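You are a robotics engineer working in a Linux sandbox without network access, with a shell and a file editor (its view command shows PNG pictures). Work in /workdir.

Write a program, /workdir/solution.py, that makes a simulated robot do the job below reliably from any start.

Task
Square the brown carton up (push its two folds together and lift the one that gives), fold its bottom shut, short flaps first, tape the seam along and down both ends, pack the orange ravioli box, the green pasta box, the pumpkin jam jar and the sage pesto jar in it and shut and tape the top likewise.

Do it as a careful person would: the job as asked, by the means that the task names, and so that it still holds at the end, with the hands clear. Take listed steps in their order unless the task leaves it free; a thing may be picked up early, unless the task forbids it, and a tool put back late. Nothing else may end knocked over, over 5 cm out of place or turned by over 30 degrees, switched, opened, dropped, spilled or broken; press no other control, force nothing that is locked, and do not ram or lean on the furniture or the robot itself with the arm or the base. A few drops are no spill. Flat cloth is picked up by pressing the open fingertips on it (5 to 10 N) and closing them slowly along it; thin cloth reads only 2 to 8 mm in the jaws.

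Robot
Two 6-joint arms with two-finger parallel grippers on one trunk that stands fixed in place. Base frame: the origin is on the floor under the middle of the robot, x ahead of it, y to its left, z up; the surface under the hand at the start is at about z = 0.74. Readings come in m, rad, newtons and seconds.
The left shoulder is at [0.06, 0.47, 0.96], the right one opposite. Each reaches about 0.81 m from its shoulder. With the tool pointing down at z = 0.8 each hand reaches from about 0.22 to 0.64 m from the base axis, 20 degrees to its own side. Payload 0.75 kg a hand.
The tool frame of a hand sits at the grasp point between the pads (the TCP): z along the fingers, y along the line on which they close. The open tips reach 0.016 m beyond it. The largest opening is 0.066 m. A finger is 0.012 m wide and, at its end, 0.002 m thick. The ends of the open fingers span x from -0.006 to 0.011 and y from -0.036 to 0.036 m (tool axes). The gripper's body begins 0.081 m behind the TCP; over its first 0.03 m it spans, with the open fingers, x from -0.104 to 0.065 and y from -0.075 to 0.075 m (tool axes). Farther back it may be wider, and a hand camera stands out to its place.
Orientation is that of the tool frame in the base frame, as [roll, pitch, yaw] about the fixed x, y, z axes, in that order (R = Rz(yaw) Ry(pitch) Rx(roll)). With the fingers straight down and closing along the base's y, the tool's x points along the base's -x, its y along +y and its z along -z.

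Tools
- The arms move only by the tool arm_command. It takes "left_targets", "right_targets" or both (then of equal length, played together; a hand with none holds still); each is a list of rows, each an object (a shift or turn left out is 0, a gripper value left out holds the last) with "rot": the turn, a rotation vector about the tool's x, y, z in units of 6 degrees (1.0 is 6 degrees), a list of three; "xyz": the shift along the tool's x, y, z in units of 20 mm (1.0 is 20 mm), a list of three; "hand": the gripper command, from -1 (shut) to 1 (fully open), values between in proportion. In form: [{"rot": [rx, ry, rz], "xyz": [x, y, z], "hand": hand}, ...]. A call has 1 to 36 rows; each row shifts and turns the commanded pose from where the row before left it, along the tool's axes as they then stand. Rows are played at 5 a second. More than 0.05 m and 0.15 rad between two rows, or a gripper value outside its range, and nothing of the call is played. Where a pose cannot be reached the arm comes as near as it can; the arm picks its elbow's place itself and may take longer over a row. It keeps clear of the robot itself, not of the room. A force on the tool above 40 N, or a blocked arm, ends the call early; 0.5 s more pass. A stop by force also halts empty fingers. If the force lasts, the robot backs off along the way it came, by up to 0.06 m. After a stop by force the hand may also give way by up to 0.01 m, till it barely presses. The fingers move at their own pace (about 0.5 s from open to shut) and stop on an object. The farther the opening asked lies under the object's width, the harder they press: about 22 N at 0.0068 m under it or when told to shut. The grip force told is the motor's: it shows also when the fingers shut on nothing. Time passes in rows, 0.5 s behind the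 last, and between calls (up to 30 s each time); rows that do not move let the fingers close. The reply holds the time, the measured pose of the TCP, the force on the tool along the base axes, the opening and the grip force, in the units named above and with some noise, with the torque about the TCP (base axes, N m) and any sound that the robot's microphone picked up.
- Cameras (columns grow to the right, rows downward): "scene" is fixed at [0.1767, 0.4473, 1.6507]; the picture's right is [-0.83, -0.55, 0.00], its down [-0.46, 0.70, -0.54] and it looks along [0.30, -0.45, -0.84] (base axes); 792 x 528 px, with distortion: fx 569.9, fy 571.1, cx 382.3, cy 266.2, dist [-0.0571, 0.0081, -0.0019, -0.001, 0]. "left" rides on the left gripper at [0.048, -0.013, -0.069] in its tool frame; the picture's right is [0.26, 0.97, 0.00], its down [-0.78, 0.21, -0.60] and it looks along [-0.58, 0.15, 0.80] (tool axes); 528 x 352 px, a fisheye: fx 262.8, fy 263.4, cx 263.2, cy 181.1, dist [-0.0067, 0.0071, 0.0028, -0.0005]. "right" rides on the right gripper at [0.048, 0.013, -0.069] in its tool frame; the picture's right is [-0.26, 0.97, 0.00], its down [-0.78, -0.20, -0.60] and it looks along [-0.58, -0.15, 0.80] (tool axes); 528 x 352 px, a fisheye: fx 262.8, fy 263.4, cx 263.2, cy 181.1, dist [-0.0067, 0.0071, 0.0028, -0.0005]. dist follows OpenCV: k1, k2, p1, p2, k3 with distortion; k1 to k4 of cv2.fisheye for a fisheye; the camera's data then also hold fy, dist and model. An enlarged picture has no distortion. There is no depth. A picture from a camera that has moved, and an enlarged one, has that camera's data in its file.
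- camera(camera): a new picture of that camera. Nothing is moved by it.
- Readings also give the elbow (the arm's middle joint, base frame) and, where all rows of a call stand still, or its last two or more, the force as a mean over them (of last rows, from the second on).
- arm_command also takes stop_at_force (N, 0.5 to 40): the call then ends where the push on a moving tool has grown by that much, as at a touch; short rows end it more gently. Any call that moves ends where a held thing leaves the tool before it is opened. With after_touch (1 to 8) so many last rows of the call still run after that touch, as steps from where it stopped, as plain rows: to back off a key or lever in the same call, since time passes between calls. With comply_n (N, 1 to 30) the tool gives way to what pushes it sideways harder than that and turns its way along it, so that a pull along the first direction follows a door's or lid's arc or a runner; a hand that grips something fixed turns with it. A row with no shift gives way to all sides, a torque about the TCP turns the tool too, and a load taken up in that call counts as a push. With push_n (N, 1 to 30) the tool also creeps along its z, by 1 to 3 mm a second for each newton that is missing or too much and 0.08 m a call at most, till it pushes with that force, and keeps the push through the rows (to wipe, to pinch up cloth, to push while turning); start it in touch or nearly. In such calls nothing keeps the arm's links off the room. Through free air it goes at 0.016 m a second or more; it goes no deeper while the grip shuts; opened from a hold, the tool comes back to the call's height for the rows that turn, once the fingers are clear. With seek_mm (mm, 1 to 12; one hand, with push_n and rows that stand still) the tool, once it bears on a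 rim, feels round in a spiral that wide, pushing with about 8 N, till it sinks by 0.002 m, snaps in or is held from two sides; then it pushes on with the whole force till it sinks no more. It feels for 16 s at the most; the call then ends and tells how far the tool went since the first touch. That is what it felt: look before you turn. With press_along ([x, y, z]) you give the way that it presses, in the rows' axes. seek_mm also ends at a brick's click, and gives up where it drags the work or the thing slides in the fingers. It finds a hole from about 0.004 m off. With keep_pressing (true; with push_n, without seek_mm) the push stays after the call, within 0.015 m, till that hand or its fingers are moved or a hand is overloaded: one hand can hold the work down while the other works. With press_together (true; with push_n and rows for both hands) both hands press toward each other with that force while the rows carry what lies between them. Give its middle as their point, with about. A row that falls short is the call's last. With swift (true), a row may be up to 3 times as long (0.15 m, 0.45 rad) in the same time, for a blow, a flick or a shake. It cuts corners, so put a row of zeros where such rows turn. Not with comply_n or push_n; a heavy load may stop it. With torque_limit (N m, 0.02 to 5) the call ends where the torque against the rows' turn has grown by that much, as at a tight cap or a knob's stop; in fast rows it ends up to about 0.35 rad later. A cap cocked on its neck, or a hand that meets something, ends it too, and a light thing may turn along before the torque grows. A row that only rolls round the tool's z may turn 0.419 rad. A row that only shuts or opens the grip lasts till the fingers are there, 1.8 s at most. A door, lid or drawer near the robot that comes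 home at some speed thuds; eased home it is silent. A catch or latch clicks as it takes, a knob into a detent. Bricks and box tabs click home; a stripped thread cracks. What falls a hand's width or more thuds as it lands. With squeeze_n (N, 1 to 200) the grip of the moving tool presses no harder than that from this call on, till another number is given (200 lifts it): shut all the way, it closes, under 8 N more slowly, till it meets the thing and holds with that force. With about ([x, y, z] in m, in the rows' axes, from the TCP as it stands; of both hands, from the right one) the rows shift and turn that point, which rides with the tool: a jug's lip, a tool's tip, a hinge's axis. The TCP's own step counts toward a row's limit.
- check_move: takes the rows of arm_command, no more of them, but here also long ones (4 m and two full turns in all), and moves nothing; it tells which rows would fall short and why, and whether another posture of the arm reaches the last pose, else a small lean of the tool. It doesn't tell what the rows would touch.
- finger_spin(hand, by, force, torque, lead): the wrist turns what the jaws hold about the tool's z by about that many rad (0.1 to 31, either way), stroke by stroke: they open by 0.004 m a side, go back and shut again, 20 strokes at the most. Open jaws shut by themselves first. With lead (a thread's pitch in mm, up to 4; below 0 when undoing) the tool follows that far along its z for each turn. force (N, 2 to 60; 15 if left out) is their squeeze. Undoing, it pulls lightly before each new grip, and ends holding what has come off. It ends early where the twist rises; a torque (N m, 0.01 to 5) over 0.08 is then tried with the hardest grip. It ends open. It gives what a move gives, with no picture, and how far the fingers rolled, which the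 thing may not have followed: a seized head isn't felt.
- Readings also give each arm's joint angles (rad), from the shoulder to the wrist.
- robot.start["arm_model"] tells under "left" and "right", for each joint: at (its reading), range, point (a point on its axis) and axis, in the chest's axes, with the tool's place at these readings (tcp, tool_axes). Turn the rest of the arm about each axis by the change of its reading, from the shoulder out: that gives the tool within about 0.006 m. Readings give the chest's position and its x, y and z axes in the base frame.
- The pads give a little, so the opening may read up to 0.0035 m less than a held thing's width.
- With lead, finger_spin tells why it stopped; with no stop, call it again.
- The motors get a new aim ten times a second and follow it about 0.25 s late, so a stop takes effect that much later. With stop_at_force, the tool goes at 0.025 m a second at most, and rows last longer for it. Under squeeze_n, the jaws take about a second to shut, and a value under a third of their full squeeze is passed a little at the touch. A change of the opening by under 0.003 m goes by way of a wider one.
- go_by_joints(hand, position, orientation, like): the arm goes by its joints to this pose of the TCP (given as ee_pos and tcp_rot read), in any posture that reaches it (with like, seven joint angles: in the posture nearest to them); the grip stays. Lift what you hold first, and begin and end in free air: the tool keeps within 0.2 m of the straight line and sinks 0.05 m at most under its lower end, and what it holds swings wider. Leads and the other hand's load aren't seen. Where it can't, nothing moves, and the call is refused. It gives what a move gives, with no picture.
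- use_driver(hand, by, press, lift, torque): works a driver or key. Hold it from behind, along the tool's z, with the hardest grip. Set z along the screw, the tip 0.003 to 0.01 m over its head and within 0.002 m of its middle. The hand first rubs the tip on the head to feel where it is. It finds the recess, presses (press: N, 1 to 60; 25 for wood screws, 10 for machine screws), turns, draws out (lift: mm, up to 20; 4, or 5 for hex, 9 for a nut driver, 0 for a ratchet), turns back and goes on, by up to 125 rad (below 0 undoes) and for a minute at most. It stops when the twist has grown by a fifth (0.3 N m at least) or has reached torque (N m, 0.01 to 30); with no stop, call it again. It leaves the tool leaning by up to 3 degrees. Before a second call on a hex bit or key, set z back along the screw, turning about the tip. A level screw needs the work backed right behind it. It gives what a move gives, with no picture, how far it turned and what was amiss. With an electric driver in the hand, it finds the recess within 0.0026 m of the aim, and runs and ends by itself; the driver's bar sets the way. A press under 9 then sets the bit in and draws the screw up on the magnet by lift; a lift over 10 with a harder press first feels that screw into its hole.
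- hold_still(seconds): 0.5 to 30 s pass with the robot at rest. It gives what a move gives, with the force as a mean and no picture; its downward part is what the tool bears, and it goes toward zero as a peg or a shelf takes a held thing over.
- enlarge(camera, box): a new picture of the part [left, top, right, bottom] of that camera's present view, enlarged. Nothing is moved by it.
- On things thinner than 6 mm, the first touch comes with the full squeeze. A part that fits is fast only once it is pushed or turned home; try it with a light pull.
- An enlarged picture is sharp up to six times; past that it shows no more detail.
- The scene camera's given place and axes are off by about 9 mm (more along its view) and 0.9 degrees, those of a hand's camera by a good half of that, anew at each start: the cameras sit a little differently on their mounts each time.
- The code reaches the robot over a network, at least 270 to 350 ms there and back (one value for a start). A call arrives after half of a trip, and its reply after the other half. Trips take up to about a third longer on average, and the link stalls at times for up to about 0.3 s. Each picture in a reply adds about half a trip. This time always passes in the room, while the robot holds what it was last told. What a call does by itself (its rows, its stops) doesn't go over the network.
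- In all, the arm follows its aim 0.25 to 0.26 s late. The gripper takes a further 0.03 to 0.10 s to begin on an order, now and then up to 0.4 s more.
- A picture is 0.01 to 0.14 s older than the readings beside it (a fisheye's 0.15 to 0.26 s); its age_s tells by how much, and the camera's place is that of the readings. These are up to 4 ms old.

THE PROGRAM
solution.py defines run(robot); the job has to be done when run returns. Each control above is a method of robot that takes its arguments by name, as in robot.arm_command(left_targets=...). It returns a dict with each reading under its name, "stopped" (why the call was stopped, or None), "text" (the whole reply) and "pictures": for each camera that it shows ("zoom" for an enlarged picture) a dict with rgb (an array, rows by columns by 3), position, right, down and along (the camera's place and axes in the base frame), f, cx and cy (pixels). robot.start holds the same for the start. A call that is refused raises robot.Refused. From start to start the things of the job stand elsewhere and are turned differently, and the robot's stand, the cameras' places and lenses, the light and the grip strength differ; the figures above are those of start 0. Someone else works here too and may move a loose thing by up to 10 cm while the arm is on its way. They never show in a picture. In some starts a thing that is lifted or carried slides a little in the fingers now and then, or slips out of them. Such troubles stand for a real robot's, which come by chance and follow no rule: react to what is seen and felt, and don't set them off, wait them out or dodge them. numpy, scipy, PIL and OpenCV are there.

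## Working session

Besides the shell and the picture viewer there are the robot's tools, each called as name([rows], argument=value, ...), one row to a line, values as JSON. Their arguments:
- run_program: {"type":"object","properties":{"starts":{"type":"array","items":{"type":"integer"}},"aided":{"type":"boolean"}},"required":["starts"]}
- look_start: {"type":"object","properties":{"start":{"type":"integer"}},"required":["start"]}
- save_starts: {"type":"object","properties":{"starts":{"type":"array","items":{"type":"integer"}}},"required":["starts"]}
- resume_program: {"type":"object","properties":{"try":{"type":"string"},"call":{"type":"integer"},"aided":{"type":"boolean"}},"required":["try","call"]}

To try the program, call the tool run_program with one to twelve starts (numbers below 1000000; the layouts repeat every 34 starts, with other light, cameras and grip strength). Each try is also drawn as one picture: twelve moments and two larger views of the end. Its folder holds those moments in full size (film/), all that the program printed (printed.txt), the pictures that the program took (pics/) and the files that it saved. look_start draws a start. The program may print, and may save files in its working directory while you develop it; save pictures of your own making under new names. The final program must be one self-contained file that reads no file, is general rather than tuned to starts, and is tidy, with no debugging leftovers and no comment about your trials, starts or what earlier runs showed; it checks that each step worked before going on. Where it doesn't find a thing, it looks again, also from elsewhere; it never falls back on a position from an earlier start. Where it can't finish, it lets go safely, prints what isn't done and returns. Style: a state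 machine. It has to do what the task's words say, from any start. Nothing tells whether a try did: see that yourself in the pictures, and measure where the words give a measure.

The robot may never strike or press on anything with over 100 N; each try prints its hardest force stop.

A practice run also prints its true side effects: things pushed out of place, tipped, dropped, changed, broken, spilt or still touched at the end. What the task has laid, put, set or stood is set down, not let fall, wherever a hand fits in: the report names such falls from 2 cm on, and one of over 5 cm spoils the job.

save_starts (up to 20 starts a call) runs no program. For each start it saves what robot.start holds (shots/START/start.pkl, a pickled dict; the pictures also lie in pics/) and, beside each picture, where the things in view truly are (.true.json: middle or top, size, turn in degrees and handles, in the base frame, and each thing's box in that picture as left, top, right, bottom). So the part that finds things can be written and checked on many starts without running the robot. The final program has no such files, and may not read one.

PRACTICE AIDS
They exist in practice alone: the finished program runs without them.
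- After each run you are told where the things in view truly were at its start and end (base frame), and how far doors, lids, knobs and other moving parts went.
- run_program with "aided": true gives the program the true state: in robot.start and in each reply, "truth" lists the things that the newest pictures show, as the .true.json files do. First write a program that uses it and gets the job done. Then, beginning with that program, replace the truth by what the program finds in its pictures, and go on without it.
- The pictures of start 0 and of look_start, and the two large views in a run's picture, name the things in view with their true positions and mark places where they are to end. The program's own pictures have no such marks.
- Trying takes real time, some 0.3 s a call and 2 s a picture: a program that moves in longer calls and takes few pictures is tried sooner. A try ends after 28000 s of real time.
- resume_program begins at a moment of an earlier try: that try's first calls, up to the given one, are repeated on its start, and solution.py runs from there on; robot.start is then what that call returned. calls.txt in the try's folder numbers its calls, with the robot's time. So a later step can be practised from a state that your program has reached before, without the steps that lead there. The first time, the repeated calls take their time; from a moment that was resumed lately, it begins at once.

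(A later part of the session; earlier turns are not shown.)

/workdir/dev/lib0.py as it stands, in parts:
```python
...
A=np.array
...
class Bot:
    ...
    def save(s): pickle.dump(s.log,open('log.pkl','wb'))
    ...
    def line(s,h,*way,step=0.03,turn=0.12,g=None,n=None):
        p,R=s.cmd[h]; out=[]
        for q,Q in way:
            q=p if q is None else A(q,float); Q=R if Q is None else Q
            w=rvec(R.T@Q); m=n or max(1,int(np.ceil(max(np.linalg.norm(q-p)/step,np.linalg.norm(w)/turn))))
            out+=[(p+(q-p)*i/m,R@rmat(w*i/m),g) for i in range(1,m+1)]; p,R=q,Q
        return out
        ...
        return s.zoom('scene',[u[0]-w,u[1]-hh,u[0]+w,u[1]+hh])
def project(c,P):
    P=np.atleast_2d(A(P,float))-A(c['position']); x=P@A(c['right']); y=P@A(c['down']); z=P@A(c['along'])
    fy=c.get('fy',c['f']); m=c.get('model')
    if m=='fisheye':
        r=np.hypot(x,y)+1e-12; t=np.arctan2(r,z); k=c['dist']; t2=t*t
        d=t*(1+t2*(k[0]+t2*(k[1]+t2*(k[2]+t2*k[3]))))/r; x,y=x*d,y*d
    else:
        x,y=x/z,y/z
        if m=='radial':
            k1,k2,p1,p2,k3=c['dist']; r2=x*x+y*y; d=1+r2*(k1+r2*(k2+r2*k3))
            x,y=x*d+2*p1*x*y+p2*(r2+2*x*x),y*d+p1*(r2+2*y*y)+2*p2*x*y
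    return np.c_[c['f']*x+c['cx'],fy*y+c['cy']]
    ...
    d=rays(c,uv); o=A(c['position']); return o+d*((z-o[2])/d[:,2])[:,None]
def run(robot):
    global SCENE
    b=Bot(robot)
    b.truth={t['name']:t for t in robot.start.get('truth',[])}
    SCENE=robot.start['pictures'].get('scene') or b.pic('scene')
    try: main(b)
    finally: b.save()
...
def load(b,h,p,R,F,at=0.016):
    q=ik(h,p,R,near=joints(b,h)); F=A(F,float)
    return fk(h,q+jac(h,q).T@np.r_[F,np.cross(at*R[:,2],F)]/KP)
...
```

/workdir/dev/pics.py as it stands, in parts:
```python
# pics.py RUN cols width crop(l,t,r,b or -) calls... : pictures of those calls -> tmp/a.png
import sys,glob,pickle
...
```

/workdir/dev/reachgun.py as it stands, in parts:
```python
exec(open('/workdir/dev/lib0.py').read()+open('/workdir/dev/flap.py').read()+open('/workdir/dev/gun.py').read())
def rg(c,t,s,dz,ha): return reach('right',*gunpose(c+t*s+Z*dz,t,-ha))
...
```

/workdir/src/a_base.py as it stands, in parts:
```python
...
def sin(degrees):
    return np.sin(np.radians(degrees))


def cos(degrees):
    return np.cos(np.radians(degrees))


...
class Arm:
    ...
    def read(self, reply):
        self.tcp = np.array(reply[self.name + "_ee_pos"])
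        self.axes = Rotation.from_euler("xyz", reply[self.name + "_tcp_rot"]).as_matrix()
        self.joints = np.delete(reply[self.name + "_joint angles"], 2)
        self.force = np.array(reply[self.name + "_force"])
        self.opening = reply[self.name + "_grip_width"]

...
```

```bash
cd /workdir && python3 - <<'E'
import sys,glob,json,numpy as np,cv2
src=open('dev/lib0.py').read(); i=src.index('def project'); j=src.index('def run(robot)'); A=np.array; exec(src[i:j])
out=[]
mid=A([0.3895,-0.126,0.792]); y=np.radians(49); u=A([np.cos(y),np.sin(y),0]); v=A([-np.sin(y),np.cos(y),0])
for cam,s in(('left',1),('right',-1)):
    f=sorted(glob.glob(f'runs/052*/pics/*_{cam}.png'))[-1]; c=json.load(open(f[:-3]+'json')); im=cv2.imread(f)
    a,b=np.meshgrid(np.arange(-100,100,0.25),np.arange(80,-70,-0.25)); P=mid+s*v*0.1135+a.reshape(-1,1)/1000*u+b.reshape(-1,1)/1000*A([0,0,1])
    uv=project(c,P).astype('f4').reshape(*a.shape,2); o=cv2.remap(im,uv[...,0],uv[...,1],cv2.INTER_CUBIC)
    for k in range(-50,60,10): cv2.line(o,(0,(80-k)*4),(30,(80-k)*4),(0,255,0)); cv2.putText(o,str(k),(32,(80-k)*4+4),0,0.4,(0,255,0))
    out.append(o)
cv2.imwrite('tmp/a.png',np.hstack(out))
E
```

```text
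(no output)
```

View /workdir/tmp/a.png

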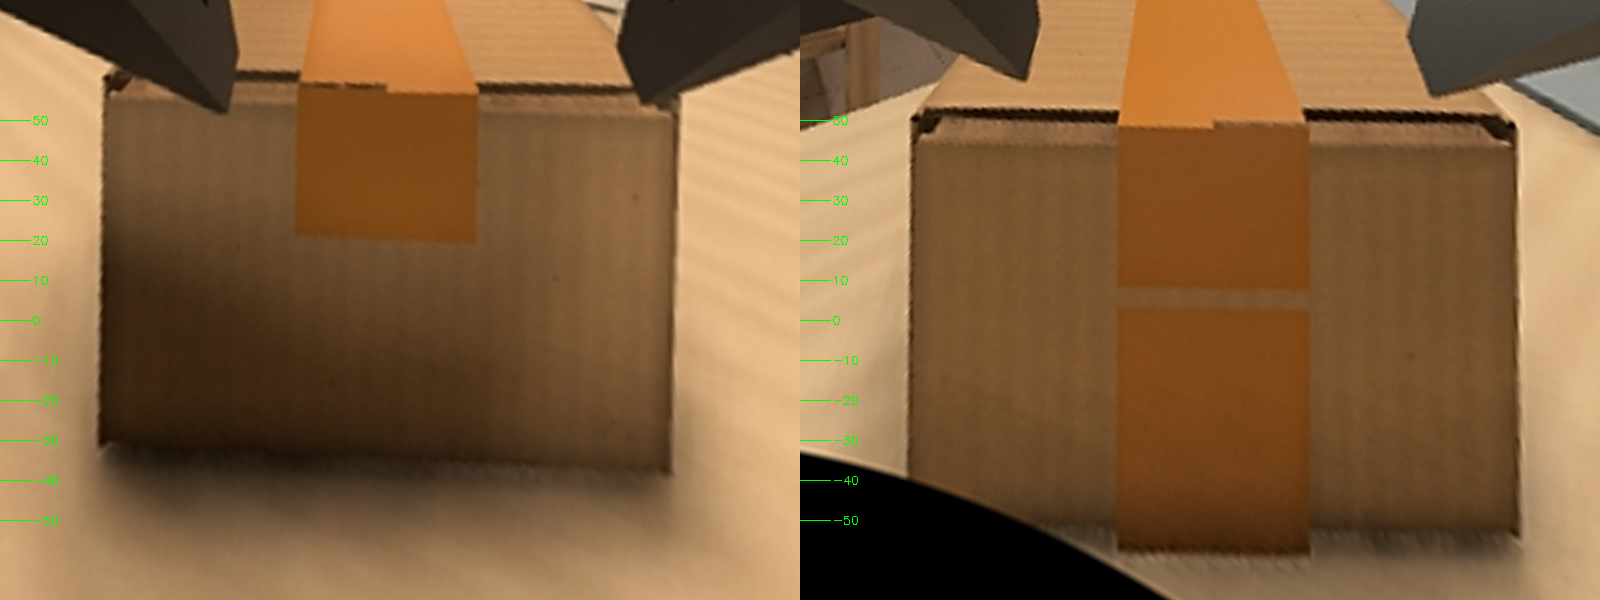

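```bash
cd /workdir; python3 - <<'E'
from PIL import Image,ImageDraw
import glob,json
W=Image.new('RGB',(1650,1320))
for s in range(30):
    f=sorted(glob.glob(f'shots/{s}/pics/*scene.png'))[0]; c=json.load(open(f[:-3]+'json'))
    im=Image.open(f).convert('RGB').resize((330,220),Image.LANCZOS); ImageDraw.Draw(im).text((2,2),f"{s} {[round(x,2) for x in c['position']]}",fill=(0,255,0),font_size=14); W.paste(im,((s%5)*330,(s//5)*220))
W.save('tmp/a.png')
E
```

```text
(no output)
```

View /workdir/tmp/a.png

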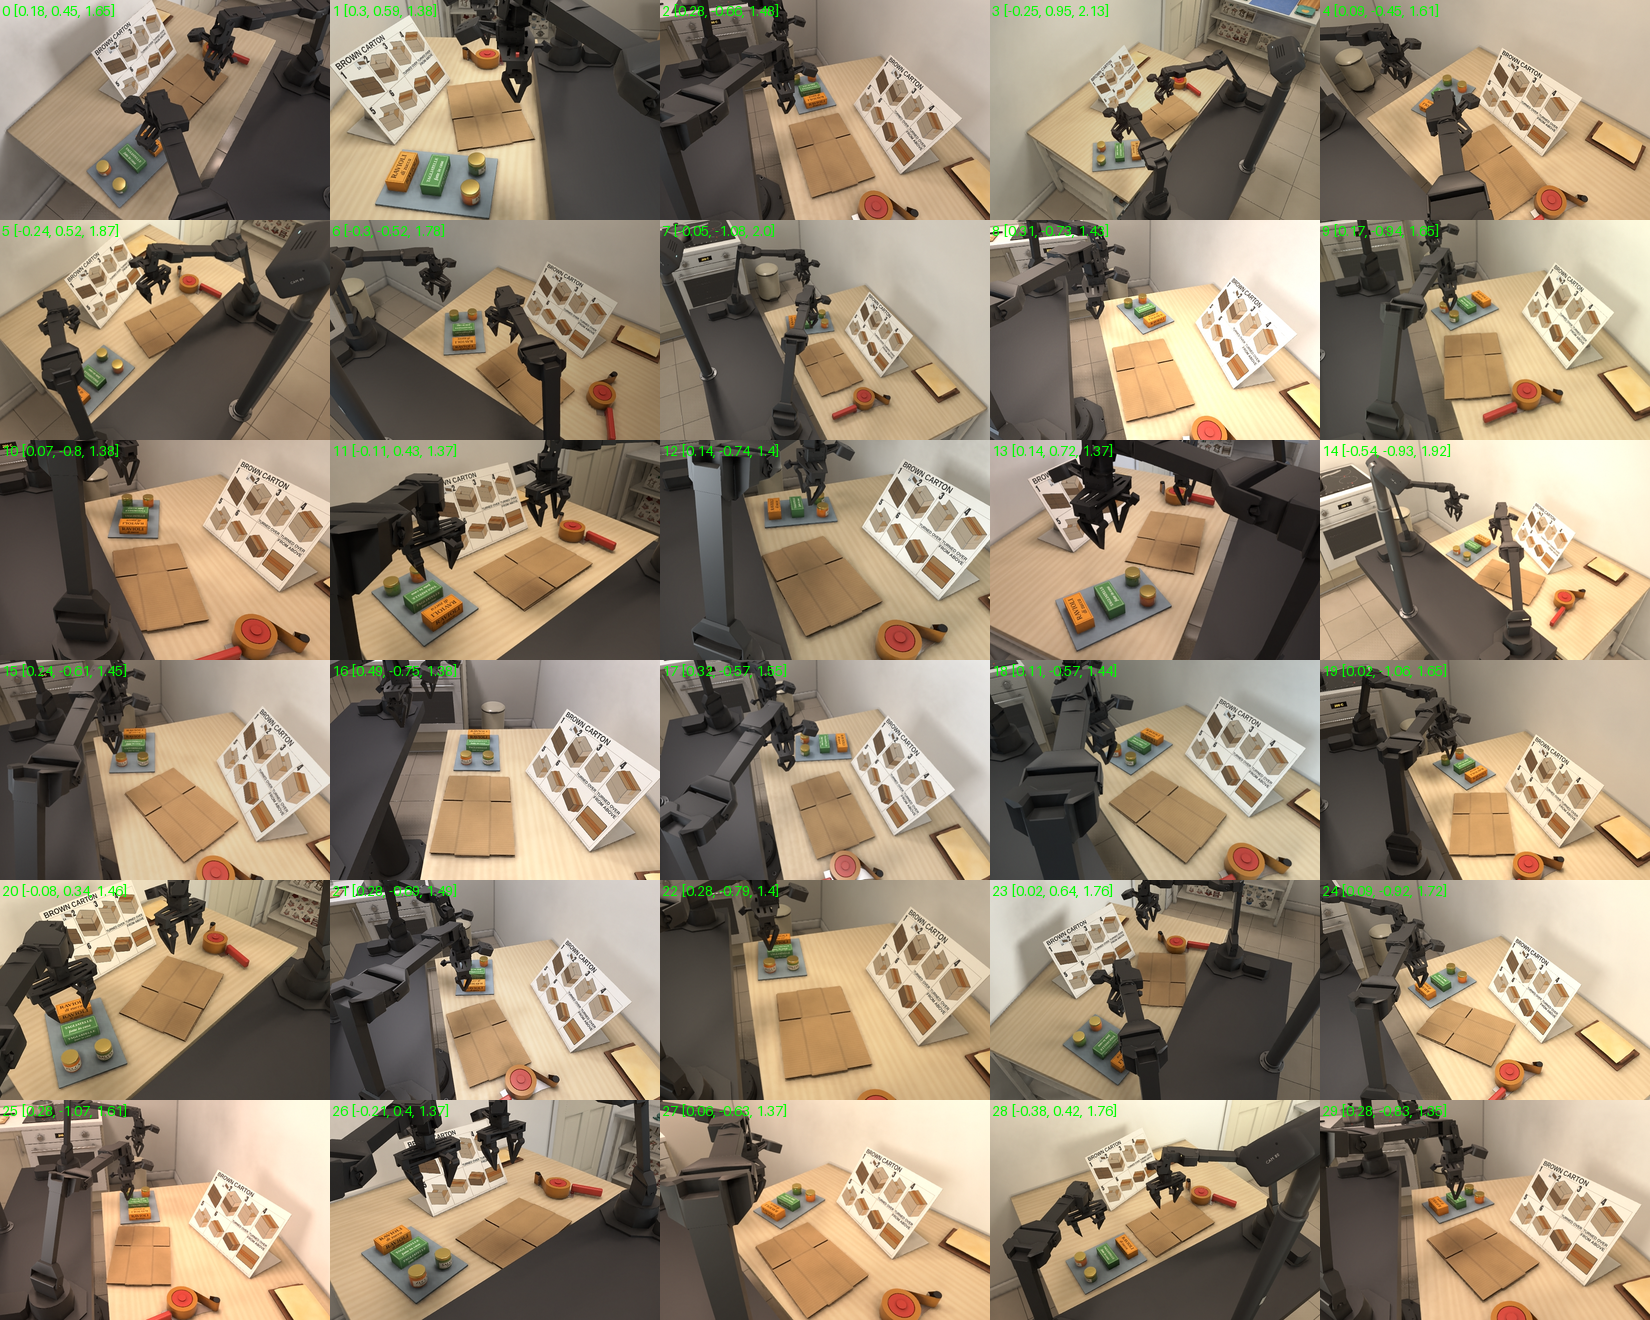

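```bash
cd /workdir && python3 - <<'E'
from PIL import Image,ImageDraw
import glob,json
W=Image.new('RGB',(1584,1056))
for j,(s,c) in enumerate([(1,'left'),(1,'right'),(8,'left'),(8,'right'),(6,'left'),(6,'right'),(14,'left'),(22,'right'),(25,'right')]):
    f=sorted(glob.glob(f'shots/{s}/pics/*{c}.png'))[0]
    im=Image.open(f).convert('RGB'); ImageDraw.Draw(im).text((2,2),f"{s} {c}",fill=(0,255,0),font_size=14); W.paste(im,((j%3)*528,(j//3)*352))
W.save('tmp/a.png')
E
cat shots/1/pics/*left.true.json | head -c 1200; echo; for s in 1 8 6; do cat shots/$s/pics/000_left.json; echo; done
```

```text
{"time_s": 0.0, "things": [{"name": "brown carton", "centre": [0.34, -0.163, 0.742], "size": [0.22, 0.101, 0.004], "yaw": -75.0, "tilt": 0, "foot_top_z": [0.74, 0.743], "box": [150, 33, 178, 99]}, {"name": "orange ravioli box", "centre": [0.569, 0.083, 0.768], "size": [0.11, 0.052, 0.04], "yaw": -94.0, "tilt": 0, "foot_top_z": [0.748, 0.788], "box": [194, 192, 257, 236]}, {"name": "brown carton inside", "top": [0.297, -0.175, 0.818], "size": [0.208, 0.138], "yaw": -75.0}, {"name": "green pasta box", "centre": [0.474, 0.089, 0.768], "size": [0.11, 0.052, 0.04], "yaw": -94.0, "tilt": 0, "foot_top_z": [0.748, 0.788], "box": [201, 150, 271, 200]}, {"name": "pumpkin jam jar", "centre": [0.373, 0.145, 0.772], "size": [0.05, 0.05, 0.048], "yaw": -94.0, "tilt": 0, "foot_top_z": [0.748, 0.796], "box": [266, 112, 299, 152]}, {"name": "sage pesto jar", "centre": [0.366, 0.049, 0.772], "size": [0.05, 0.05, 0.048], "yaw": -94.0, "tilt": 0, "foot_top_z": [0.748, 0.796], "box": [202, 95, 240, 136]}, {"name": "brown carton back wall", "centre": [0.38, -0.307, 0.751], "moves": "turns", "axis": [-0.96, -0.26, 0.0], "pivot": [0.409, -0.413, 0.749], "now": 178.0, "shut_open": [90.0, 0.0], "box":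 [4, 5
{"position": [0.2251, 0.0845, 1.1339], "right": [-0.2532, 0.9673, 0.0119], "down": [0.7808, 0.197, 0.593], "along": [0.5713, 0.1595, -0.8051], "f": 262.8, "cx": 263.2, "cy": 181.1, "fy": 263.4, "dist": [-0.0067, 0.0071, 0.0028, -0.0005], "model": "fisheye", "age_s": 0.177}
{"position": [0.332, 0.1616, 1.0674], "right": [-0.2546, 0.967, 0.0108], "down": [0.7823, 0.1995, 0.5901], "along": [0.5684, 0.1586, -0.8073], "f": 262.8, "cx": 263.2, "cy": 181.1, "fy": 263.4, "dist": [-0.0067, 0.0071, 0.0028, -0.0005], "model": "fisheye", "age_s": 0.244}
{"position": [0.2928, 0.23, 1.0993], "right": [-0.2534, 0.9673, 0.0095], "down": [0.7807, 0.1987, 0.5925], "along": [0.5712, 0.1576, -0.8055], "f": 262.8, "cx": 263.2, "cy": 181.1, "fy": 263.4, "dist": [-0.0067, 0.0071, 0.0028, -0.0005], "model": "fisheye", "age_s": 0.17}
```

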